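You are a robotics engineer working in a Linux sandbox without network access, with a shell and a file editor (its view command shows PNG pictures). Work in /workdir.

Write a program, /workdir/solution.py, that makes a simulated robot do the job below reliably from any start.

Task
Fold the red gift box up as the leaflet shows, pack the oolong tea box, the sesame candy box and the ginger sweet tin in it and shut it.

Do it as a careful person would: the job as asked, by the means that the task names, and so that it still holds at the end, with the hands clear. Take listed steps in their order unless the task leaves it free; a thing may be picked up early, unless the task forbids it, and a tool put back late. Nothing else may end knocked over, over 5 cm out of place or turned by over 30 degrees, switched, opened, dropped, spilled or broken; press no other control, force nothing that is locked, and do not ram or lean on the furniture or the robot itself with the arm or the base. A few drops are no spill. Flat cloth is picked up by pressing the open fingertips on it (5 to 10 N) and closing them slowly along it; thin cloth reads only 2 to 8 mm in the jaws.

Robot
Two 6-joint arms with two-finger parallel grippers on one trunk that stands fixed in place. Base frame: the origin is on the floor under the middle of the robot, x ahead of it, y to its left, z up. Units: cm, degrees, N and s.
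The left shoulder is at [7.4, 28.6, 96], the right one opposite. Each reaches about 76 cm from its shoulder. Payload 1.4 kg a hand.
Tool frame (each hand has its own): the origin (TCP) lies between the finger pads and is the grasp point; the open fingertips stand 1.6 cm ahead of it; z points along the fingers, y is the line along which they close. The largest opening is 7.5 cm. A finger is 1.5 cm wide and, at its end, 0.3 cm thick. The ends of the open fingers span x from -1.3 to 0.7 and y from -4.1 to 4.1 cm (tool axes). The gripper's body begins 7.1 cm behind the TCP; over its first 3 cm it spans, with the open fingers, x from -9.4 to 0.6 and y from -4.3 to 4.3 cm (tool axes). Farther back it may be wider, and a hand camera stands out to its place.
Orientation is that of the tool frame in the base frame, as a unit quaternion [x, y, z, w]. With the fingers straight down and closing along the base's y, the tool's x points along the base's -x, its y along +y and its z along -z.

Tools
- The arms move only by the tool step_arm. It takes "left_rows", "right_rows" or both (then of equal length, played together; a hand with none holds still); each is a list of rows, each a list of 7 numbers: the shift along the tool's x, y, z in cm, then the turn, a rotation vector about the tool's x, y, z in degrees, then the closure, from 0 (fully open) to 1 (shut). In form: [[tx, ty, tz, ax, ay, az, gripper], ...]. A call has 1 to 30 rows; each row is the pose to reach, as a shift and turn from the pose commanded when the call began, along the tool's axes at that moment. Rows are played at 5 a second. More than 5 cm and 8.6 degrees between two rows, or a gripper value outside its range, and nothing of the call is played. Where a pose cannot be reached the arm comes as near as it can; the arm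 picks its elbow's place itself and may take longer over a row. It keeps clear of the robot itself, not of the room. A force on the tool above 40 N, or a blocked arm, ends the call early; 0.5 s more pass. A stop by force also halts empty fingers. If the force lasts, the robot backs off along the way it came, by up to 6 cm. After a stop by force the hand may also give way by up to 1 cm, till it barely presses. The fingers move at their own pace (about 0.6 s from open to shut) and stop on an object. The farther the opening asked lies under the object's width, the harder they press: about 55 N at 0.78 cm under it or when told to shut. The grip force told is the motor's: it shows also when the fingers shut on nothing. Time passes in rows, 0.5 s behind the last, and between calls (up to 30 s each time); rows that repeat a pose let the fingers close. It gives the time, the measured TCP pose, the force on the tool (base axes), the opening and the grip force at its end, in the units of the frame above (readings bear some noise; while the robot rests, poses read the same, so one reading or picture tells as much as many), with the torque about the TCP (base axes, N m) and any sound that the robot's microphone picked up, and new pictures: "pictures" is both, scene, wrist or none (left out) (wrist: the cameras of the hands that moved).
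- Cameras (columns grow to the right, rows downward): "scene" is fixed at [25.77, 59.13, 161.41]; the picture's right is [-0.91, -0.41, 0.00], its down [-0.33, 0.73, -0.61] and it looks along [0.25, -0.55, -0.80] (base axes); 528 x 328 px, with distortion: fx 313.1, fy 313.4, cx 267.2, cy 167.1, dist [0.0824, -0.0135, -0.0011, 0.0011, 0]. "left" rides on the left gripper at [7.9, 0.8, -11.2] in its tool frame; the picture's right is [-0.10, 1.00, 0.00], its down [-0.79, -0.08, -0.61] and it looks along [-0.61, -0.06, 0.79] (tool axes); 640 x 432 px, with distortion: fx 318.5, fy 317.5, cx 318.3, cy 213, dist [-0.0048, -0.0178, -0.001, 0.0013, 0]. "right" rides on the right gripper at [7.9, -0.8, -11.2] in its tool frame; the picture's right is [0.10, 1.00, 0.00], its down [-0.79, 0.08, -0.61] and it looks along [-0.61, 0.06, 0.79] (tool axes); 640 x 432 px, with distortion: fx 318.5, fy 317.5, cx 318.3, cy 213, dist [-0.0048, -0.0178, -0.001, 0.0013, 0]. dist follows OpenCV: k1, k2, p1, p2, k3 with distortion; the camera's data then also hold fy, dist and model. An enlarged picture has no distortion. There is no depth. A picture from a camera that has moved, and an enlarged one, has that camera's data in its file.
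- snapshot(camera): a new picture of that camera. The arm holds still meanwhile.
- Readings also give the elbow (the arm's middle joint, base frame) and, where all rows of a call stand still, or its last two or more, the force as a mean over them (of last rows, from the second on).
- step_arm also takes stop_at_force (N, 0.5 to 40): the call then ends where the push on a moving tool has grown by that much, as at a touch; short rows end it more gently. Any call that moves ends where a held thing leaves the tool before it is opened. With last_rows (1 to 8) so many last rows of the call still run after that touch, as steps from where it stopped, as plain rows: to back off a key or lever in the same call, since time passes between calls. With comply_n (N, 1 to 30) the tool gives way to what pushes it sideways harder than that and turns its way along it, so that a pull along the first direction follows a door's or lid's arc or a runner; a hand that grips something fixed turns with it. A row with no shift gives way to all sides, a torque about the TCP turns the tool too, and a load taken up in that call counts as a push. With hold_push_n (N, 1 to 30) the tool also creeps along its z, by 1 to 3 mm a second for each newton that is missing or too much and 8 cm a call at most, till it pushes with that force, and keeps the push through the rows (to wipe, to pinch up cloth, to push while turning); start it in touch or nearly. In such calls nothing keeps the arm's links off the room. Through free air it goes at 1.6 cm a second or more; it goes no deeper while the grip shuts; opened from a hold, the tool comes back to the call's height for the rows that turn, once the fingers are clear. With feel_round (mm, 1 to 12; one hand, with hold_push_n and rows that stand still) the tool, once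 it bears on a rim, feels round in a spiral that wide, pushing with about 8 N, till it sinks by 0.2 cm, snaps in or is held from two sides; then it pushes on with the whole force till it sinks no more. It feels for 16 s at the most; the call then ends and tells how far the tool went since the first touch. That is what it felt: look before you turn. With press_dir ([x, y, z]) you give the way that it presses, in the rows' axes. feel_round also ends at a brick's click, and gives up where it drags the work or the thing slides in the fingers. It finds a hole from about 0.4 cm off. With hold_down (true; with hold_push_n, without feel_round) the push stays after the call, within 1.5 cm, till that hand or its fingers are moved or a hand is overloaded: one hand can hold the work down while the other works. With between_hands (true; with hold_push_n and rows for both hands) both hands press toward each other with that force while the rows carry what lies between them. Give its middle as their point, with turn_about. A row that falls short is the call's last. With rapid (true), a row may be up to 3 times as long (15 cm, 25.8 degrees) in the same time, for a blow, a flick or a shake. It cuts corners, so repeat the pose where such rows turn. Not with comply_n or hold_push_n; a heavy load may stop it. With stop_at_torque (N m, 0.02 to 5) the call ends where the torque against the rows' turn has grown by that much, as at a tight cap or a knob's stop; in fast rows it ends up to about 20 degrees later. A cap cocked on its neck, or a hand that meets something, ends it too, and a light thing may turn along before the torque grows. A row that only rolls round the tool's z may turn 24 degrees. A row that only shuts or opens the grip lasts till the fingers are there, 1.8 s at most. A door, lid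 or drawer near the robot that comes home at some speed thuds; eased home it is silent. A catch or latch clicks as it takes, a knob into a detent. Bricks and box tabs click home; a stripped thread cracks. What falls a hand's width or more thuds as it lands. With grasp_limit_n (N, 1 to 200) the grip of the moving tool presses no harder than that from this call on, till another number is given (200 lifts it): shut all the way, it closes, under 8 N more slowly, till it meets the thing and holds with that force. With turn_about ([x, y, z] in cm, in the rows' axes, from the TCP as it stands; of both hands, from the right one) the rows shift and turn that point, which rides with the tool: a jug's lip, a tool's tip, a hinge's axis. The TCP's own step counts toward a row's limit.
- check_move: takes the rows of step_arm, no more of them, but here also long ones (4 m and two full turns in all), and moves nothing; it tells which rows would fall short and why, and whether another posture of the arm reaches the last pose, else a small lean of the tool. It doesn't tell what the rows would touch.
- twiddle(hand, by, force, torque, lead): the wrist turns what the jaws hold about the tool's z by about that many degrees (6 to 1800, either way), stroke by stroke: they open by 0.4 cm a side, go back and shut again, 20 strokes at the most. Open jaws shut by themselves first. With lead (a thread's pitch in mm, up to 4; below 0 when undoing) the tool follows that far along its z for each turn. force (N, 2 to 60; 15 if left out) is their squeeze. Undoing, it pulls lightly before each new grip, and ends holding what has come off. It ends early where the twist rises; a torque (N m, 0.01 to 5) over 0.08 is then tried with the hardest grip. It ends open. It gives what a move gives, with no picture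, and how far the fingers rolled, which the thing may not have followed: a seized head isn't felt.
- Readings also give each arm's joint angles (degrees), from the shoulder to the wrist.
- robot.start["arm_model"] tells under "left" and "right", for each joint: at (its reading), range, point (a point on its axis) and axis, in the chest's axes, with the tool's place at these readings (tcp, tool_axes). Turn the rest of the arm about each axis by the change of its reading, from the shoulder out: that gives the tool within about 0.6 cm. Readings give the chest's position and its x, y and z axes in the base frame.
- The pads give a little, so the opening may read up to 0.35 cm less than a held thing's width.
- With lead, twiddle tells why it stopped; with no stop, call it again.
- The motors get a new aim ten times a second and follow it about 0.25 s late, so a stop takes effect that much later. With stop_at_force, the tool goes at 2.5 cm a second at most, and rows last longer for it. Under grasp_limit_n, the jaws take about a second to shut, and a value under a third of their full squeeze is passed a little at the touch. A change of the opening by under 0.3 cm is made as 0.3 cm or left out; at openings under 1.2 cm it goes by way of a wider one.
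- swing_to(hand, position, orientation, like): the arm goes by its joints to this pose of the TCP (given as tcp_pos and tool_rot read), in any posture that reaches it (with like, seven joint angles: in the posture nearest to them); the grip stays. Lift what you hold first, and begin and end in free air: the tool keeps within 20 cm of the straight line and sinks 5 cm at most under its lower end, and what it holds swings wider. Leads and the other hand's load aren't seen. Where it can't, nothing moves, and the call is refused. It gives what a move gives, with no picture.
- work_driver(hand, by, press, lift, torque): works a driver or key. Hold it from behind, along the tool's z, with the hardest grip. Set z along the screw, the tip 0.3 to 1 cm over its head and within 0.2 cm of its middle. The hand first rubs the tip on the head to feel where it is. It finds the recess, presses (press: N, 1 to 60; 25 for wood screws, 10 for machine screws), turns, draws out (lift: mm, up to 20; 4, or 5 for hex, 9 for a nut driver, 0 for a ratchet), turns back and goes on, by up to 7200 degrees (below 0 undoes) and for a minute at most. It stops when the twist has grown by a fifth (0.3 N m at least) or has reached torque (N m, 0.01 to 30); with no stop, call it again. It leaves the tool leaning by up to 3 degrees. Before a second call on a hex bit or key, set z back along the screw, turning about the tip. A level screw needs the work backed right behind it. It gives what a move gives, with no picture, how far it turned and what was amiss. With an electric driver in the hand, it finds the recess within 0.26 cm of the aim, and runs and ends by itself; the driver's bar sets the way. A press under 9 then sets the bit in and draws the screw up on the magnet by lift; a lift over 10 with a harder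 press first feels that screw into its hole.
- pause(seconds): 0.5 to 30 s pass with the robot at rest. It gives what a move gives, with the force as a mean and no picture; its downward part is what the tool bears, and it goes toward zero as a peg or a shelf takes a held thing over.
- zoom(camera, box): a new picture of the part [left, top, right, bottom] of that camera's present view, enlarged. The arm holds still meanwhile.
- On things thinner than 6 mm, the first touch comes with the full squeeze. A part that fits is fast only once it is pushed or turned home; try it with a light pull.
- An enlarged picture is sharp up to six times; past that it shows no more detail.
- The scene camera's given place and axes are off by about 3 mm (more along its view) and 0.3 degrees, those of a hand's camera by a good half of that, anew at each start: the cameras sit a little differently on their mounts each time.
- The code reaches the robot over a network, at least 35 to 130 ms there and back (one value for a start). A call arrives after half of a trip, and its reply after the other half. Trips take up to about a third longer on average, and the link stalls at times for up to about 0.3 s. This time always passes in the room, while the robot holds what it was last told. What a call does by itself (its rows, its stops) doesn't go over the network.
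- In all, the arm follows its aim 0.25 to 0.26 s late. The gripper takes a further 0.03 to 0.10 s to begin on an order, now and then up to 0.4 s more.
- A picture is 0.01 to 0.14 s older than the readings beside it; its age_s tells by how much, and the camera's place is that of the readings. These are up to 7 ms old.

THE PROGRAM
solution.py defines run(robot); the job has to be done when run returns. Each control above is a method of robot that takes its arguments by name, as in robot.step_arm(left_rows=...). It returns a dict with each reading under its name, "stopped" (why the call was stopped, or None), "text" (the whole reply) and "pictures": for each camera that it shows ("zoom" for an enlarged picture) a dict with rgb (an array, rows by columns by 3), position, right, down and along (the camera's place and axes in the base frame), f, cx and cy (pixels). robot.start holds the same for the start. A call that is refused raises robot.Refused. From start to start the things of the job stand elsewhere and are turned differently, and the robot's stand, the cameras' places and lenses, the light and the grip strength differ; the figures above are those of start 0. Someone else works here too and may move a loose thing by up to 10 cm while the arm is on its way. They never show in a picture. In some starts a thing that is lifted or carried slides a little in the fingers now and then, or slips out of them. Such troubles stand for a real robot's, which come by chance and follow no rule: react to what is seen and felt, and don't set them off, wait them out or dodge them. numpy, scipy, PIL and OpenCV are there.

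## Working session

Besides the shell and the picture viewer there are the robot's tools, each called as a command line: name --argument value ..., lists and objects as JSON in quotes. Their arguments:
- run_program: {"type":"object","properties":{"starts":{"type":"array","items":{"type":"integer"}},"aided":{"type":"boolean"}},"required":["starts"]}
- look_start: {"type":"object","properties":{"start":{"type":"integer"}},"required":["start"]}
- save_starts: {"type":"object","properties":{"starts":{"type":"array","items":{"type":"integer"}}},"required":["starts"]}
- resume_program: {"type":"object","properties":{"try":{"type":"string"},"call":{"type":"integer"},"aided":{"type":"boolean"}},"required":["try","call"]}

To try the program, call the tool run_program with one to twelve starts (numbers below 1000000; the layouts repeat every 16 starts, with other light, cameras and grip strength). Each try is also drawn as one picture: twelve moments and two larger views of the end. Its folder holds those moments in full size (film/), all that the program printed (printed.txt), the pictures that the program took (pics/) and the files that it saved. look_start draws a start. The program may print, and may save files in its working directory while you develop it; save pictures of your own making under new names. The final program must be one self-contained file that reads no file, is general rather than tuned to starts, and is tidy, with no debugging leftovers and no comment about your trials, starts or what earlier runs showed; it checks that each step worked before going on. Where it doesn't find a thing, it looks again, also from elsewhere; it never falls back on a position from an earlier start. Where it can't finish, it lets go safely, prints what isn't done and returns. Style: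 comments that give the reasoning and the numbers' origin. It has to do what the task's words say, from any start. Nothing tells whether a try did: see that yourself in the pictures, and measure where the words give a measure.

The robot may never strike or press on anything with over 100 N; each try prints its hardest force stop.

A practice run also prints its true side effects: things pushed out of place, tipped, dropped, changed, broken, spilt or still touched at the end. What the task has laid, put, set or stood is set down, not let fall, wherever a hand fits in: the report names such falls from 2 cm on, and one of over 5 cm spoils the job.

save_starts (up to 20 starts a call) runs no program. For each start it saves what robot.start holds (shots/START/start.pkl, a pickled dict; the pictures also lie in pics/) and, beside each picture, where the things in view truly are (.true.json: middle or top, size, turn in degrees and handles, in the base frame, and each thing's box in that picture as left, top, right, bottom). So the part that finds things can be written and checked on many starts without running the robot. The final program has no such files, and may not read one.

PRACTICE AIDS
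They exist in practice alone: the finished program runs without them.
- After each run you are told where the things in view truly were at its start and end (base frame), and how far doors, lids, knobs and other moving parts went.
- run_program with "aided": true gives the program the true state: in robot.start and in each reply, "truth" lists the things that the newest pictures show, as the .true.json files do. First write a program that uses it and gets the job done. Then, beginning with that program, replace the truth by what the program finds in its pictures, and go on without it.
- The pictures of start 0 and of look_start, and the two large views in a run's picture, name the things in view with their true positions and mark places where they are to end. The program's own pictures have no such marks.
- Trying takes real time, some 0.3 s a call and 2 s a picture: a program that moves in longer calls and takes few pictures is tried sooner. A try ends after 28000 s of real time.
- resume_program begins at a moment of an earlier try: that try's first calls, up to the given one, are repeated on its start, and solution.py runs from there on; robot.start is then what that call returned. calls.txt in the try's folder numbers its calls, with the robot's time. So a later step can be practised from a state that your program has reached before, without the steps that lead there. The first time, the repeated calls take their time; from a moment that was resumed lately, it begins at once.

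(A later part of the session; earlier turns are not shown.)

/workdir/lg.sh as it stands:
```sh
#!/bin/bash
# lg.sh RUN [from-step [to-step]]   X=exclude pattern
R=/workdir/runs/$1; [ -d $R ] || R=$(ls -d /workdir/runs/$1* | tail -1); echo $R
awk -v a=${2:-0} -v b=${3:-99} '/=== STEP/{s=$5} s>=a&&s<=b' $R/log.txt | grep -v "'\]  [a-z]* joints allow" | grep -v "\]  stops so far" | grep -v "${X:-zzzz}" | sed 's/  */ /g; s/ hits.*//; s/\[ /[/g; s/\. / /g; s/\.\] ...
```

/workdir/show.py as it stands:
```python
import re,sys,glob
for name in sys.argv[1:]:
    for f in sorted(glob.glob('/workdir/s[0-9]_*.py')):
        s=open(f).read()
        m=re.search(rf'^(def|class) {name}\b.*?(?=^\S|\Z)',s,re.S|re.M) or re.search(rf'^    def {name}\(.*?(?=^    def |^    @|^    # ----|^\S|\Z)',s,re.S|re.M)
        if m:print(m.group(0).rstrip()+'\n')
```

```bash
cd /workdir; N=70 W=210 X="zzzz" ./lg.sh 088_start115 7 8
```

```text
/workdir/runs/088_start115
607  === STEP 7 fold_tuck real 1981
608  go release:1390 r tip [4.8 -6.6 3.4] goal [4.5 -6.4 3.5] F [0.9 -1.1 6.2] w 0.23 g 53
609  go release:1390 r tip [4.7 -6.7 3.5] goal [4.5 -6.5 3.5] F [0.3 0.4 8.1] w 0.23 g 53
610  go release:1392 r tip [4.7 -6.6 3.6] goal [4.5 -6.5 3.5] F [-1.5 2.2 1.4] w 0.23 g 53
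611  go release:1393 r tip [4.7 -6.6 3.6] goal [4.5 -6.5 3.5] F [1 -0.4 0.8] w 4.50 g 0
612  go release:1394 r tip [4.8 -7.3 9.9] goal [4.5 -7 10.7] F [-0.1 -1.5 -2.3] w 4.50 g 0
613  go let_go:1401 r tip [41.6 -9.7 20.2] goal [42.6 -9.7 20.2] F [0.2 -1.8 -1.1] w 4.50 g 0
614  go __init__:1336 r tip [3.4 -6.4 11 ] goal [3.5 -6.6 12.1] F [-1.7 3 0.4] w 4.50 g 0
616  see __init__:1336 [42.5 11.5 -90.2] err [0.1 0.1 0.3] front=90(90) Rwalltop=90(80) Rinner=90(99)
616  learn __init__:1336 right
617  go __init__:1338 r tip [3.3 -6.5 3.9] goal [3.3 -6.4 3.9] F [0.2 -1.4 1.8] w 4.50 g 0
618  go __init__:1339 r tip [3.4 -6.6 3.8] goal [3.3 -6.4 3.9] F [-1.3 0.1 0.8] w 0.23 g 52
619  go press:1380 r tip [3.6 -6.8 3.3] goal [3.3 -6.4 3.9] F [1.3 -0.4 15.3] w 0.23 g 54
620  see hold:1415 [42.3 11.5 -90.2] err [0.1 0.1 0.3] Rwalltop=90(80) Rinner=90(99)
621  go twist_tuck:2170 l tip [-7.7 18.4 29 ] goal [-6.3 18.4 29 ] F [-0.2 -1.4 -0.6] w 4.54 g 0
623  see twist_tuck:2170 [42.3 11.6 -90.1] err [0.1 0.2 0.3] Rwalltop=90(80) Rinner=90(99)
623  learn twist_tuck:2170 left
624  go twist_tuck:2171 l tip [-6 15.9 26.1] goal [-6.2 13.7 25.4] F [-1.3 -3.4 -0.8] w 4.54 g 0
625  go twist_tuck:2171 l tip [-3.7 12.5 22.8] goal [-3.1 12.3 21.3] F [0.6 0.2 1.9] w 4.54 g 0
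626  go twist_tuck:2172 l tip [-3.2 10.9 20 ] goal [-3.1 12.3 21.3] F [-2.3 -2 0.9] w 0.61 g 0
627  go twist_tuck:2174 l tip [-3.2 10.5 19.8] goal [-3.1 11.9 21.3] F [-0.1 4.6 1.7] w 0.00 g 8
628  go twist_tuck:2174 l tip [-3 10.7 20.4] goal [-3.1 11.5 21.2] F [-1 0.5 -0.6] w 0.00 g 8
629  go twist_tuck:2174 l tip [-3 11.1 21 ] goal [-3.1 11.2 20.9] F [0.3 5.8 1.4] w 0.00 g 9
630  go twist_tuck:2174 l tip [-3.1 11.6 21.7] goal [-3.1 11 20.6] F [-1.2 3.6 2.2] w 0.00 g 9
631  go twist_tuck:2174 l tip [-3.2 12.4 22.8] goal [-3.1 10.9 20.2] F [-1.1 2.5 7 ] w 0.00 g 9
632  go twist_tuck:2174 l tip [-3.2 12.8 24 ] goal [-3.1 10.8 19.7] F [-3.5 2.1 9 ] w 0.00 g 8
633  go twist_tuck:2174 l tip [-3.3 13.2 25.2] goal [-3.1 10.8 19.1] F [-3.4 1.9 12.4] w 0.00 g 9
634  go twist_tuck:2174 l tip [-3.3 12.9 26.3] goal [-3.1 10.8 18.4] F [-4.8 0.4 16.5] w 0.00 g 8
636  go twist_tuck:2178 l tip [-3.3 8.9 23.4] goal [-3.1 7.2 21.1] F [-3.1 -2.2 2.4] w 0.00 g 9
637  go twist_tuck:2179 l tip [-3.3 9.4 24.9] goal [-3.1 7.2 21.1] F [-3.2 -0.5 6 ] w 3.36 g 0
638  go twist_tuck:2180 l tip [-7.1 3.6 25.7] goal [-7.2 3.1 25.3] F [1.1 3.6 1.5] w 3.39 g 0
641  see twist_tuck:2181 [42.3 11.5 -90.7] err [0.2 0.1 -1.2] lid=152(14) tuckflap=58(6) Rwalltop=90(80) Rinner=90(99)
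642  ! twist_tuck:2170 ['l'] stopped in row 28 (left hand): the arm was blocked (forearm on something outside); the commanded pose is now the measured one the left forearm leant on something, up to 19 N | stopp
643  go twist_tuck:2170 l tip [-0.1 8.2 5.6] goal [0.6 2.3 -6 ] F [-0.6 2 -0.5] w 4.49 g 0
644  go attempt:1433 l tip [-0.4 8.3 5.2] goal [-0.6 8.2 5.6] F [1.5 -4 2.4] w 4.49 g 0
645  go attempt:1433 l tip [-0.3 8.8 6.6] goal [-0.6 8.2 5.6] F [-0.9 -0.5 4.1] w 7.46 g 0
646  go attempt:1433 l tip [-5.9 11.3 5.5] goal [-7.1 8.3 7.7] F [0.7 1.7 1.8] w 7.46 g 0
649  see attempt:1434 [42.4 11.4 -91.2] err [0.2 -0.1 -1.7] lid=153(2) Rwalltop=90(80) Rinner=90(99)
649  learn attempt:1434 left
650  ! twist_tuck:2170 ['l'] stopped in row 17 (left hand): the force on the tool passed its limit at 46 N (the readings are from after the stop); the commanded pose is now the measured one stopped in row 17 (l
651  go twist_tuck:2170 l tip [-6 13.6 5.7] goal [1.2 2.9 -11 ] F [0 -0.5 4.1] w 4.21 g 0
652  go attempt:1433 l tip [-6.2 13.8 5.7] goal [-6.5 13.6 5.7] F [-0.8 -3.4 2.3] w 4.51 g 0
653  go attempt:1433 l tip [-6.3 14.2 7.1] goal [-6.5 13.6 5.7] F [-0.2 -1.2 3.5] w 7.47 g 0
654  go attempt:1433 l tip [-11.5 12.8 6 ] goal [-12.9 12.7 7.7] F [2.3 -1.1 2.1] w 7.48 g 0
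657  see attempt:1434 [42.4 11.5 -91.2] err [0.2 -0.1 -1.8] lid=153(2) Rwalltop=90(80) Rinner=90(99)
657  learn attempt:1434 left
658  ! twist_tuck:2170 ['l'] stopped in row 10 (left hand): the force on the tool passed its limit at 46 N (the readings are from after the stop); the commanded pose is now the measured one stopped in row 10 (l
659  go twist_tuck:2170 l tip [-8.6 13.3 6.5] goal [0.8 1.9 -7.5] F [-0.8 -1.4 5.8] w 4.21 g 0
660  go attempt:1433 l tip [-8.7 13.4 6.7] goal [-9.1 13.2 6.5] F [0.8 -3 3.5] w 4.50 g 0
661  go attempt:1433 l tip [-8.7 13.8 8 ] goal [-9.1 13.2 6.5] F [0.4 -1.9 4 ] w 7.46 g 0
662  go attempt:1433 l tip [-14.2 12.9 5.9] goal [-15.4 12 8.5] F [1.3 -3.4 3.4] w 7.48 g 0
665  see attempt:1434 [42.4 11.5 -91.2] err [0.2 -0.1 -1.8] lid=153(2) Rwalltop=90(80) Rinner=90(99)
665  learn attempt:1434 left
665  FAILED Stuck('the tuck flap does not stay folded')
666  go hands_off:2645 l tip [-14.1 12.9 6 ] goal [-14.7 12.7 5.9] F [0.3 -1.9 3 ] w 7.48 g 0
667  go hands_off:2645 l tip [-14.1 12.9 6 ] goal [-14.7 12.7 5.9] F [0.4 -0.5 1.1] w 7.48 g 0
668  go hands_off:2645 l tip [-20.5 13.4 5.2] goal [-20.9 10.9 8.2] F [1.7 -3.8 2.4] w 7.50 g 0
669  go hands_off:2645 r tip [3.4 -6.5 3.8] goal [4 -6.7 3.7] F [-2.6 2.4 -0.2] w 0.23 g 53
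670  go hands_off:2645 r tip [4.2 -7.1 3.1] goal [4 -6.7 3.7] F [-0.2 0.7 0.5] w 3.01 g 0
671  go hands_off:2645 r tip [8.9 -6.6 9.4] goal [8.7 -6.5 10.1] F [-0.3 0.3 -1.6] w 3.01 g 0
672  go hands_off:2646 l tip [-26.2 -10.5 20.4] goal [-25.8 -10.7 20.3] F [-1.7 2.5 0.8] w 7.50 g 0
673  go hands_off:2646 r tip [41.8 -10 20.5] goal [42.7 -9.4 20.2] F [-0.1 1.3 -0.8] w 3.01 g 0
673  === END real 2238
```

```bash
cd /workdir; grep -n "^def \|^class " s5_fold.py s6_pack.py | cut -d: -f3 | cut -d'(' -f1 | tr '\n' ' '; python3 show.py fold_tuck twist_tuck
```

```text
def find_blank def find_tray def survey def way_to def drag_goal def notch_holds def apart_by def part_ways def drag_tracks def drag def lay_out class Grip def let_go def hold def attempt def lift_front def on_wall def ears_of def ease_off def fold_front def front_wall def hold_floor def leave_floor def lift_lid def on_page def turn_page def behind_wall def prebend_back def set_backstop def push_back_wall def overfold_back def bend_lid_back def fold_back def bring_back def back_wall def wall_place def fold_flap def on_ear def fold_ears def on_wing def fold_wing def lift_side def stand_back_wall def on_side def raise_side def hoist_side def regrasp_side def roll_side def on_hem def close_hem def click_side def side_keys def end_ears def end_wall def on_tuck def twist_tuck def fold_tuck def astride def on_lid def close_lid def press_lid def press_again def shut class Item def items def patch def off_rim def search_item def fit_item def over_item def into_box def hand_gaps def plan_grasp def find_item def pick def let_item_go def set_down def look_in def over_box def lies_in_box def bring_in def slide_item def pack def check_packing def make_ready def fold_tuck(b):
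    """Fold the tuck flap while bending the lid back, which opens the box for packing. The flap is
    left springy (about 58): its push on the front wall is what will keep the lid shut."""
    hold(b, 'right', wide=True)
    for _ in range(4):
        attempt(b, 'left', twist_tuck)
        if b.angle('tuck flap') > 45 and b.angle('lid') < -4:
            b.park('left')
            return
    raise Stuck('the tuck flap does not stay folded')

def twist_tuck(b):
    lid, tuck = b.angle('back wall', 'lid'), b.angle('tuck flap')
    b.approach('left', lambda: on_tuck(b, lid, tuck, 11, .4))
    b.track('left', on_tuck(b, lid, tuck, 8.5, .4), on_tuck(b, lid, tuck, 4.1, .4), speed=2)
    b.move('left', *[on_tuck(b, lid, tuck)] * 2, grasp_limit_n=45)
    if b.width('left') > .08:
        b.track('left', *[on_tuck(b, *angles) for angles in np.linspace((lid, tuck), (56, 101), 9)[1:]], speed=1.5)
        b.wait(25)
        b.relax('left')
        lid, tuck = 77, 58
        b.move('left', on_tuck(b, 64, 82), on_tuck(b, 72, 66), on_tuck(b, lid, tuck), speed=1.5)
    b.move('left', *[on_tuck(b, lid, tuck, closure=.55)] * 2)
    b.move('left', on_tuck(b, lid, tuck, 10, .55), speed=2)
    b.see('left', guess={'lid': (lid - b.angle('back wall'), 8), 'tuck flap': (tuck, 15)})
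```

```bash
cd /workdir; ls runs/088_start115/pics | tail -22 | tr '\n' ' '; cat pic.py; python3 show.py on_tuck attempt see track; grep -n "^6[23][0-9] " runs/088_start115/calls.txt | head -20 | tr '\n' ';'
```

```text
685_left.json 685_left.png 686_right.json 686_right.png 692_zoom.json 692_zoom.png 693_left.json 693_left.png 694_scene.json 694_scene.png 700_zoom.json 700_zoom.png 701_left.json 701_left.png 702_scene.json 702_scene.png 708_zoom.json 708_zoom.png 709_left.json 709_left.png 710_scene.json 710_scene.png """pic.py RUN cols width t0:t1[:cam] ... | n numbers: pictures of the records with those call numbers"""
import sys,pickle,glob,os,numpy as np,cv2
def run_dir(r):return sorted(glob.glob(f'/workdir/runs/{r}*'))[-1] if not os.path.isdir(f'/workdir/runs/{r}') else f'/workdir/runs/{r}'
def records(r):
    d=run_dir(r);f=open(d+'/rec.pkl','rb');R=[]
    while f.peek(1):R.append(pickle.load(f))
    if not os.path.exists(d+'/hash.pkl'):pickle.dump({int(cv2.imread(p).sum(dtype=np.int64)):p for p in glob.glob(d+'/pics/*.png')},open(d+'/hash.pkl','wb'))
    H=pickle.load(open(d+'/hash.pkl','rb'))
    for x in R:
        x['run']=os.path.basename(d)
        for v in x['views']:v['file']=H.get(v['hash'])
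    return R
def mosaic(ims,cols,w):
    h=int(w*.66);W=np.zeros((h*((len(ims)+cols-1)//cols),w*cols,3),np.uint8)
    for i,(t,im) in enumerate(ims):
        k=min(w/im.shape[1],h/im.shape[0]);im=cv2.resize(im,None,fx=k,fy=k,interpolation=cv2.INTER_AREA if k<1 else cv2.INTER_CUBIC)[:h,:w].copy();cv2.putText(im,t,(3,13),0,.45,(255,255,0),1)
        W[h*(i//cols):h*(i//cols)+im.shape[0],w*(i%cols):w*(i%cols)+im.shape[1]]=im
    cv2.imwrite('/workdir/v.png',W)
if __name__=='__main__':
    ims=[]
    for a in sys.argv[3:]:
        if not a[0].isdigit() or '_' in a:R=records(a);continue
        n,_,k=a.partition('.');x=min(R,key=lambda x:abs(x['n']-int(n)))
        ims+=[(f"{x['run'][4:]} {x['n']}",cv2.imread(v['file'])) for i,v in enumerate(x['views']) if k=='' or i==int(k)]
    mosaic(ims,int(sys.argv[1]),int(sys.argv[2]))
def on_tuck(b, lid, tuck, radius=4.1, closure=1):
    """The left hand's pinch on the tuck flap; `lid` is the lid's angle to the table."""
    flat = (-4 - .7 * (radius - 4.1), TUCK_CREASE + radius, 0)
    place = b.box.point('tuck flap', flat, {'lid': lid - b.angle('back wall'), 'tuck flap': tuck})
    return b.at(place, rot_x(max(lid + tuck, 100) - 90) @ rot_y(-35) @ DOWN, closure, np.zeros(3))

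def attempt(b, hand, action, *arguments):
    """Do one try of something; if the hand is stopped by force, draw it back and tell so."""
    try:
        return action(b, *arguments)
    except Bumped:
        b.back_off(hand)
        b.see(hand, moved=3)
        return False

    def see(self, *hands, guess=(), moved=1.):
        """Find the box anew with the scene camera and these hands' cameras.

        `guess` gives, for each hinge that has been turned, about what it should read and by how
        much that may be off; `moved` tells by how many cm the box may have slid. The hand that
        holds the box looks into it too, but its offsets stay as they were when it took hold.
        """
        guess = dict(guess)
        holder = [self.grip.hand] if self.grip and guess and self.grip.hand not in hands else []
        for _ in range(2):      # a box that has been moved far may lie partly outside the zoom
            before = self.box.place.copy()
            self.box.angles.update({name: angle for name, (angle, _) in guess.items()})
            views = [self.zoom(self.box.corners())] + [self.view(h) for h in (*hands, *holder)]
            follow(self.box, views, {name: doubt for name, (_, doubt) in guess.items()}, moved)
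            if np.abs((self.box.place - before) / (3, 3, 12)).max() < 1:
                break
        for hand, view in zip(hands, views[1:]):
            self.learn(hand, view)

    def track(self, hand, *goals, free=None, **options):
        """Go from goal to goal and trim away what lag is left, but for that along `free`.

        The wrist gives up to 0.65 cm for each newton, so a pushing tip would leave its path.
        """
        weight, limit = vec(1, 1, 1, .35, .35, .35), vec(2.5, 2.5, 2.5, 9, 9, 5)
        for goal in goals:
            self.move(hand, goal, **options)
            p, R = self.pose(hand)
            lag = np.r_[goal.p - p, to_vector(goal.R @ R.T)]
            if free is not None:
                n = goal.force / np.linalg.norm(goal.force) if free is True else self.box.R @ free
                lag[:3] -= n * (n @ (goal.p + goal.R @ TIP - p - R @ TIP))
            J = weight[:, None] * self.arm[hand].jacobian(self.joints(hand))
            step = J.T @ np.linalg.solve(J @ J.T + .002 * np.eye(6), weight * lag)
            self.trim[hand] = np.clip(self.trim[hand] + .7 * step, -limit, limit)

620:620 1020.3 s zoom;621:621 1026.1 s step_arm;622:622 1026.2 s zoom;623:623 1026.4 s snapshot;624:624 1027.9 s step_arm;625:625 1029.3 s step_arm;626:626 1030.6 s step_arm;627:627 1031.4 s step_arm;628:628 1032.3 s step_arm;629:629 1033.3 s step_arm;630:630 1034.5 s step_arm;631:631 1035.5 s step_arm;632:632 1036.6 s step_arm;633:633 1037.8 s step_arm;634:634 1038.9 s step_arm;635:635 1064.5 s pause;636:636 1067.0 s step_arm;637:637 1068.4 s step_arm;638:638 1069.9 s step_arm;639:639 1070.0 s zoom;
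```

```bash
cd /workdir; for s in 100 101 102 103 105 106 109 111 112 113 114; do N=100 W=130 X="zzzz" ./lg.sh 088_start$s 7 8 | grep -E "twist_tuck:217[0-2]|twist_tuck:2181| ! " | grep -v learn | cut -c1-140; done
```

```text
638  go twist_tuck:2170 l tip [-7.6 17.6 28.1] goal [-8.5 18.3 28.4] F [-0.9 4.2 1.5] w 4.46 g 0
641  see twist_tuck:2170 [42.7 11.2 -91.1] err [-0.3 0.1 -0.2] Lwalltop=90(80) Linner=90(99) Rwalltop=90(82) Rinner=90(98)
642  go twist_tuck:2171 l tip [-5.6 16.3 26.2] goal [-6.2 13.7 25.4] F [-0.3 0.2 0.8] w 4.46 g 0
643  go twist_tuck:2171 l tip [-4.7 14.2 25.4] goal [-3.1 12.4 21.2] F [-4.1 3.4 8.4] w 4.40 g 0
644  go twist_tuck:2172 l tip [-2.5 9.9 20.3] goal [-3.1 12.4 21.2] F [-0.4 1.9 1.9] w 0.00 g 7
649  see twist_tuck:2181 [42.6 11.2 -91.3] err [-0.4 0.1 -0.3] lid=-7(-7) tuckflap=8(7) Lwalltop=90(80) Linner=90(100) Rwalltop=90
651  go twist_tuck:2170 l tip [-7.7 8.5 29.6] goal [-8.6 9.6 29.3] F [-0.7 1.8 1.2] w 4.50 g 0
653  see twist_tuck:2170 [42.6 11.2 -91.2] err [-0.4 0.2 -0.3] Lwalltop=90(80) Linner=90(100) Rwalltop=90(82) Rinner=90(98)
654  go twist_tuck:2171 l tip [-5.9 8 26.2] goal [-6.2 8 26.6] F [-1.1 4.2 0.9] w 4.50 g 0
655  go twist_tuck:2171 l tip [-3 8 22.2] goal [-3.1 8 22.2] F [0.1 3.6 1.5] w 4.50 g 0
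656  go twist_tuck:2172 l tip [-3 7.7 22.2] goal [-3.1 8 22.2] F [-0 1.8 -0.5] w 0.25 g 51
671  see twist_tuck:2181 [42.8 11.2 -91.3] err [-0.3 0.1 -0.3] lid=-13(-12) tuckflap=61(58) Lwalltop=90(80) Linner=90(100) Rwallto
649  go twist_tuck:2170 l tip [-7.6 17.5 29.4] goal [-7.7 17.7 29.3] F [-0.1 -3.3 -1 ] w 4.46 g 0
652  see twist_tuck:2170 [42.9 11.6 -90.1] err [-0 -0 -0.1]
653  go twist_tuck:2171 l tip [-5.8 15.1 26.4] goal [-6.2 13.1 25.7] F [-0.3 -5 -2.2] w 4.46 g 0
654  go twist_tuck:2171 l tip [-4 13.7 24.9] goal [-3.1 11.8 21.4] F [-2.7 4 8.2] w 4.42 g 0
655  go twist_tuck:2172 l tip [-3.1 9.1 19.1] goal [-3.1 11.8 21.4] F [0.1 4.9 0.9] w 0.00 g 42
660  see twist_tuck:2181 [42.8 11.6 -90.2] err [-0.2 0.1 -0.2] lid=-7(-7) tuckflap=8(7)
662  go twist_tuck:2170 l tip [-7.8 7.6 29.2] goal [-7.9 7.8 29.1] F [-0.1 -1.8 -1.9] w 4.51 g 0
664  see twist_tuck:2170 [42.8 11.6 -89.8] err [-0.1 0.1 0.2]
665  go twist_tuck:2171 l tip [-6.1 7.8 26.3] goal [-6.2 7.8 26.6] F [0.1 4.7 2.4] w 4.51 g 0
666  go twist_tuck:2171 l tip [-2.9 7.9 22 ] goal [-3.1 7.9 22.2] F [-0.1 4.8 1.5] w 4.51 g 0
667  go twist_tuck:2172 l tip [-3 7.8 22.3] goal [-3.1 7.9 22.2] F [-0.8 3.6 0.9] w 0.62 g 2
682  see twist_tuck:2181 [42.9 11.5 -90 ] err [-0 0 -0] lid=-14(-12) tuckflap=61(58)
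688  go twist_tuck:2170 l tip [-7.6 17.9 29.8] goal [-7.6 17.3 29.6] F [0.2 1.7 -0.7] w 4.44 g 0
690  see twist_tuck:2170 [42.6 11.7 -91.8] err [0.1 0.4 0.3] Rwalltop=90(83) Rinner=90(97)
691  go twist_tuck:2171 l tip [-5.9 13.1 26 ] goal [-6.2 12.1 26 ] F [0.1 5.2 2 ] w 4.44 g 0
692  go twist_tuck:2171 l tip [-3.2 10.4 21.4] goal [-3.1 11 21.7] F [-0.9 5.6 2.1] w 4.44 g 0
693  go twist_tuck:2172 l tip [-3.1 10.4 21.7] goal [-3.1 11 21.7] F [0.8 4.5 3.2] w 0.64 g 6
708  see twist_tuck:2181 [42.6 11.6 -92.6] err [0.1 0.3 -0.4] lid=-15(-13) tuckflap=58(59) Rwalltop=90(83) Rinner=90(97)
732  go twist_tuck:2170 l tip [-7.9 18.8 29.1] goal [-8.1 18.6 29.7] F [0.1 -2 -1.7] w 4.45 g 0
734  see twist_tuck:2170 [42.2 12 -89.9] err [-0 0.2 0.2] Lwalltop=90(80) Linner=90(99) Rwalltop=90(86) Rinner=90(94)
735  go twist_tuck:2171 l tip [-6.3 13.4 25.5] goal [-6.2 13.1 25.6] F [1 1.1 0.5] w 4.45 g 0
736  go twist_tuck:2171 l tip [-3 11.7 21.3] goal [-3.1 11.9 21.4] F [-0.1 4.7 0.8] w 4.45 g 0
737  go twist_tuck:2172 l tip [-3.2 11 21.3] goal [-3.1 11.9 21.4] F [1.9 2.9 2.7] w 0.23 g 55
752  see twist_tuck:2181 [42.2 12 -89.9] err [-0.1 0.1 0.2] lid=-18(-17) tuckflap=60(58) Lwalltop=90(80) Linner=90(99) Rwalltop=90
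765  ! look_in:2539 ['r'] right hand out of reach, approached as far as the arm can: row 28 (row 28: the arm can't take that pose 
699  go twist_tuck:2170 l tip [-7.4 16.4 30.1] goal [-6.8 16.9 29.6] F [-0.6 -4.8 -1.8] w 4.45 g 0
701  see twist_tuck:2170 [42.8 11.2 -91 ] err [0 0 -0.4] Rwalltop=90(80) Rinner=90(99)
702  go twist_tuck:2171 l tip [-6.2 11.5 26 ] goal [-6.2 11.4 26.1] F [-0.8 6 2.9] w 4.45 g 0
703  go twist_tuck:2171 l tip [-3 10.5 21.6] goal [-3.1 10.5 21.8] F [1.1 5.3 1.4] w 4.45 g 0
704  go twist_tuck:2172 l tip [-3.1 9.6 21.8] goal [-3.1 10.5 21.8] F [-0.4 4.1 2.1] w 0.22 g 53
719  see twist_tuck:2181 [42.8 11.1 -90.7] err [-0.1 -0.1 -0.2] lid=-13(-13) tuckflap=62(58) Rwalltop=90(80) Rinner=90(99)
732  ! look_in:2539 ['r'] right hand out of reach, approached as far as the arm can: row 29 (row 29: the arm can't take that pose 
675  go twist_tuck:2170 l tip [-7.4 17.4 30.5] goal [-7.9 16.8 31.2] F [0.3 -5.7 -2.3] w 4.50 g 0
677  see twist_tuck:2170 [41.8 12.2 -89.5] err [0.2 0.1 0.3] Lwalltop=90(79) Linner=90(100) Rwalltop=90(84) Rinner=90(96)
678  go twist_tuck:2171 l tip [-5.8 12.3 25.7] goal [-6.2 12.3 25.9] F [-0.4 4.7 2.6] w 4.50 g 0
679  go twist_tuck:2171 l tip [-3 11.3 21.2] goal [-3.1 11.4 21.6] F [-0.4 2.6 2.1] w 4.50 g 0
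680  go twist_tuck:2172 l tip [-3 11.3 21.4] goal [-3.1 11.4 21.6] F [-0.3 -2.9 0.4] w 1.71 g 1
695  see twist_tuck:2181 [41.8 12.2 -89.4] err [0.2 0.1 0.4] lid=-16(-15) tuckflap=62(58) Linner=90(100) Rwalltop=90(84) Rinner=90
709  ! look_in:2539 ['r'] right hand out of reach, approached as far as the arm can: row 1 (row 1: the arm can't take that pose fr
712  go twist_tuck:2170 l tip [-7.8 18.3 27.8] goal [-8.6 18.5 30.6] F [-0.6 -3.2 -3.1] w 4.47 g 0
714  see twist_tuck:2170 [42.4 11.7 -91.5] err [-0 0.1 -0.4]
715  go twist_tuck:2171 l tip [-5.5 18.8 28.1] goal [-6.2 13.3 25.6] F [-0.4 -4.4 -2.1] w 4.47 g 0
716  go twist_tuck:2171 l tip [-3.7 8.1 20.6] goal [-3.1 12.2 21.3] F [-0.1 1.6 1.8] w 4.45 g 0
717  go twist_tuck:2172 l tip [-3.2 10.8 21.8] goal [-3.1 12.2 21.3] F [-0.6 2.7 2.9] w 0.00 g 39
722  see twist_tuck:2181 [42.4 11.7 -91.3] err [-0 0.1 -0.1] lid=-10(-12) tuckflap=6(4)
723  go twist_tuck:2170 l tip [-7.6 11.5 29.7] goal [-8.4 10.8 30.7] F [0.1 4.9 2.3] w 4.49 g 0
725  see twist_tuck:2170 [42.4 11.7 -91.3] err [-0 0.1 -0.1]
726  go twist_tuck:2171 l tip [-6.2 9.6 26.1] goal [-6.2 9.5 26.5] F [0.2 5.7 2.6] w 4.49 g 0
727  go twist_tuck:2171 l tip [-3.2 9.2 22.2] goal [-3.1 9.2 22.1] F [0.1 2.8 1.5] w 4.49 g 0
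728  go twist_tuck:2172 l tip [-3.1 8.7 21.9] goal [-3.1 9.2 22.1] F [-1.3 0.8 1 ] w 0.22 g 50
743  see twist_tuck:2181 [42.5 11.6 -91.5] err [0.1 0.1 -0.3] lid=-16(-16) tuckflap=59(60)
568  go twist_tuck:2170 l tip [-7.8 18.1 29.6] goal [-7.6 17.8 29.5] F [-0.6 -3.1 -1.5] w 4.46 g 0
571  see twist_tuck:2170 [42.3 11.9 -90.7] err [-0 0.1 0.1] Rwalltop=90(83) Rinner=90(96)
572  go twist_tuck:2171 l tip [-6.2 12.7 25.7] goal [-6.2 11.9 26 ] F [-0.7 3.7 1.6] w 4.46 g 0
573  go twist_tuck:2171 l tip [-3.1 10.4 21.4] goal [-3.1 10.9 21.7] F [-0.2 3.7 0.8] w 4.46 g 0
574  go twist_tuck:2172 l tip [-3.1 10.5 22 ] goal [-3.1 10.9 21.7] F [-0.9 5.4 3.2] w 0.71 g 6
589  see twist_tuck:2181 [42.3 11.8 -90.9] err [-0 0 0.8] lid=-15(-14) tuckflap=61(59) Rwalltop=90(83) Rinner=90(96)
582  go twist_tuck:2170 l tip [-7.5 17.2 30.6] goal [-7.6 17.1 32 ] F [-0.2 -3.3 -2.4] w 4.46 g 0
585  see twist_tuck:2170 [42.9 11.6 -90.6] err [0 0.1 -0.3] Lwalltop=90(84) Linner=90(95)
586  go twist_tuck:2171 l tip [-6.1 11.7 26.3] goal [-6.2 11.6 26.1] F [-0.5 6 1.9] w 4.46 g 0
587  go twist_tuck:2171 l tip [-3 10.6 21.3] goal [-3.1 10.7 21.8] F [-0.1 4.3 0.9] w 4.46 g 0
588  go twist_tuck:2172 l tip [-2.9 10.2 21.4] goal [-3.1 10.7 21.8] F [0.5 0.9 0.5] w 0.65 g 5
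603  see twist_tuck:2181 [42.9 11.6 -90.7] err [0 0.1 0.6] lid=-13(-12) tuckflap=59(57) Lwalltop=90(84) Linner=90(95)
895  go twist_tuck:2170 l tip [-8 17.5 27.8] goal [-7.7 17.9 28.5] F [-1.3 -2.2 -0.1] w 4.54 g 0
897  see twist_tuck:2170 [42.9 11.8 -90.8] err [0.1 0.3 0.5]
898  go twist_tuck:2171 l tip [-6.2 15.7 25.7] goal [-6.2 13.2 25.6] F [-0.3 0.8 -0.2] w 4.54 g 0
899  go twist_tuck:2171 l tip [-3.5 10.6 20.4] goal [-3.1 12 21.4] F [-0.3 3.3 2 ] w 4.54 g 0
900  go twist_tuck:2172 l tip [-3.2 11.2 20.9] goal [-3.1 12 21.4] F [-0.2 7.7 2.4] w 1.73 g 0
915  see twist_tuck:2181 [42.8 11.8 -90.6] err [-0 0.2 0.8] lid=-7(-8) tuckflap=66(65)
656  go twist_tuck:2170 l tip [-7.6 19.6 28.7] goal [-7 18.2 30.2] F [-0.2 -2.4 -1.9] w 4.49 g 0
658  see twist_tuck:2170 [42.7 11.8 -88.9] err [0.2 0.1 0.1] Lwalltop=90(84) Linner=90(96) Rwalltop=90(82) Rinner=90(98)
659  go twist_tuck:2171 l tip [-5.5 18.9 25.7] goal [-6.2 14 25.3] F [-3.1 -26 -16.2] w 4.49 g 0
660  go twist_tuck:2171 l tip [-3.9 8.7 21.1] goal [-3.1 12.5 21.2] F [-1.1 4.6 1.8] w 4.49 g 0
661  go twist_tuck:2172 l tip [-3.3 12.1 22.1] goal [-3.1 12.5 21.2] F [0.4 2.8 1.2] w 0.00 g 26
662  ! twist_tuck:2179 ['l'] left hand out of reach, approached as far as the arm can: row 1 (row 1: the arm can't take that pose 
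666  see twist_tuck:2181 [42.6 11.7 -89.1] err [0 -0 -0.2] lid=-17(-19) tuckflap=7(6) Lwalltop=90(84) Linner=90(96) Rwalltop=90(82
667  go twist_tuck:2170 l tip [-7.6 13.5 26.6] goal [-7.2 15.5 31.5] F [-0.4 6.6 3.7] w 4.49 g 0
670  see twist_tuck:2170 [42.6 11.7 -89.1] err [0.1 -0 -0.1] Lwalltop=90(84) Linner=90(96) Rwalltop=90(82) Rinner=90(98)
671  go twist_tuck:2171 l tip [-6.5 9.4 22.7] goal [-6.2 11.6 26 ] F [0.8 4.8 1.2] w 4.49 g 0
672  go twist_tuck:2171 l tip [-3.4 8.7 18.6] goal [-3.1 10.9 21.7] F [-0.7 2.7 0.9] w 4.49 g 0
673  go twist_tuck:2172 l tip [-3.5 8.1 18.4] goal [-3.1 10.9 21.7] F [1 2.5 0.8] w 1.64 g 0
679  ! twist_tuck:2174 ['l'] stopped in row 2 (left hand): the arm was blocked; the commanded pose is now the measured one stopped
683  ! attempt:1433 ['l'] the right forearm leant on something, up to 14 N
686  ! twist_tuck:2170 ['l'] the right forearm leant on something, up to 18 N
687  go twist_tuck:2170 l tip [-8.4 15.5 30.7] goal [-7.2 15.1 30.8] F [0.4 -1.4 -1.5] w 4.52 g 0
689  see twist_tuck:2170 [44.2 11 -91.1] err [-0.3 -0.4 -0.1] tilt 2 lid=3(13) tuckflap=11(4) Lwalltop=90(84) Linner=90(96) Rwallt
690  go twist_tuck:2171 l tip [-6.6 15.2 27.9] goal [-6.2 11.6 26 ] F [0.6 1.1 1.2] w 4.52 g 0
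691  go twist_tuck:2171 l tip [-4 9.4 22 ] goal [-3.1 10.9 21.7] F [0.3 5.3 1.6] w 4.52 g 0
692  go twist_tuck:2172 l tip [-3.4 10.3 22 ] goal [-3.1 10.9 21.7] F [-1.3 -1.9 0 ] w 1.01 g 0
700  ! twist_tuck:2174 ['l'] stopped in row 3 (left hand): the arm was blocked; the commanded pose is now the measured one stopped
707  go twist_tuck:2170 l tip [-7.8 -0.6 27 ] goal [-7.5 -1.3 29.6] F [0.6 -1.4 -0.5] w 4.52 g 0
709  see twist_tuck:2170 [44.3 11.3 -90.2] err [0 -0.2 -0.2] tilt 1 tuckflap=12(8) Lwalltop=90(84) Rwalltop=89(81) Rinner=90(98)
710  go twist_tuck:2171 l tip [-6.3 0.4 25.1] goal [-6.2 0.6 25.7] F [-1 -2.4 -0.5] w 4.52 g 0
711  go twist_tuck:2171 l tip [-3.1 2.3 21.6] goal [-3.1 2.5 21.7] F [-0.4 0.2 0.8] w 4.52 g 0
712  go twist_tuck:2172 l tip [-3.1 2.3 21.1] goal [-3.1 2.5 21.7] F [-0.1 3.8 0.7] w 1.72 g 0
727  see twist_tuck:2181 [44.4 11.3 -90.9] err [-0.1 -0.1 0.1] tilt 1 lid=-6(-4) tuckflap=58(55) Lwalltop=90(84) Linner=90(96) Rwa
```

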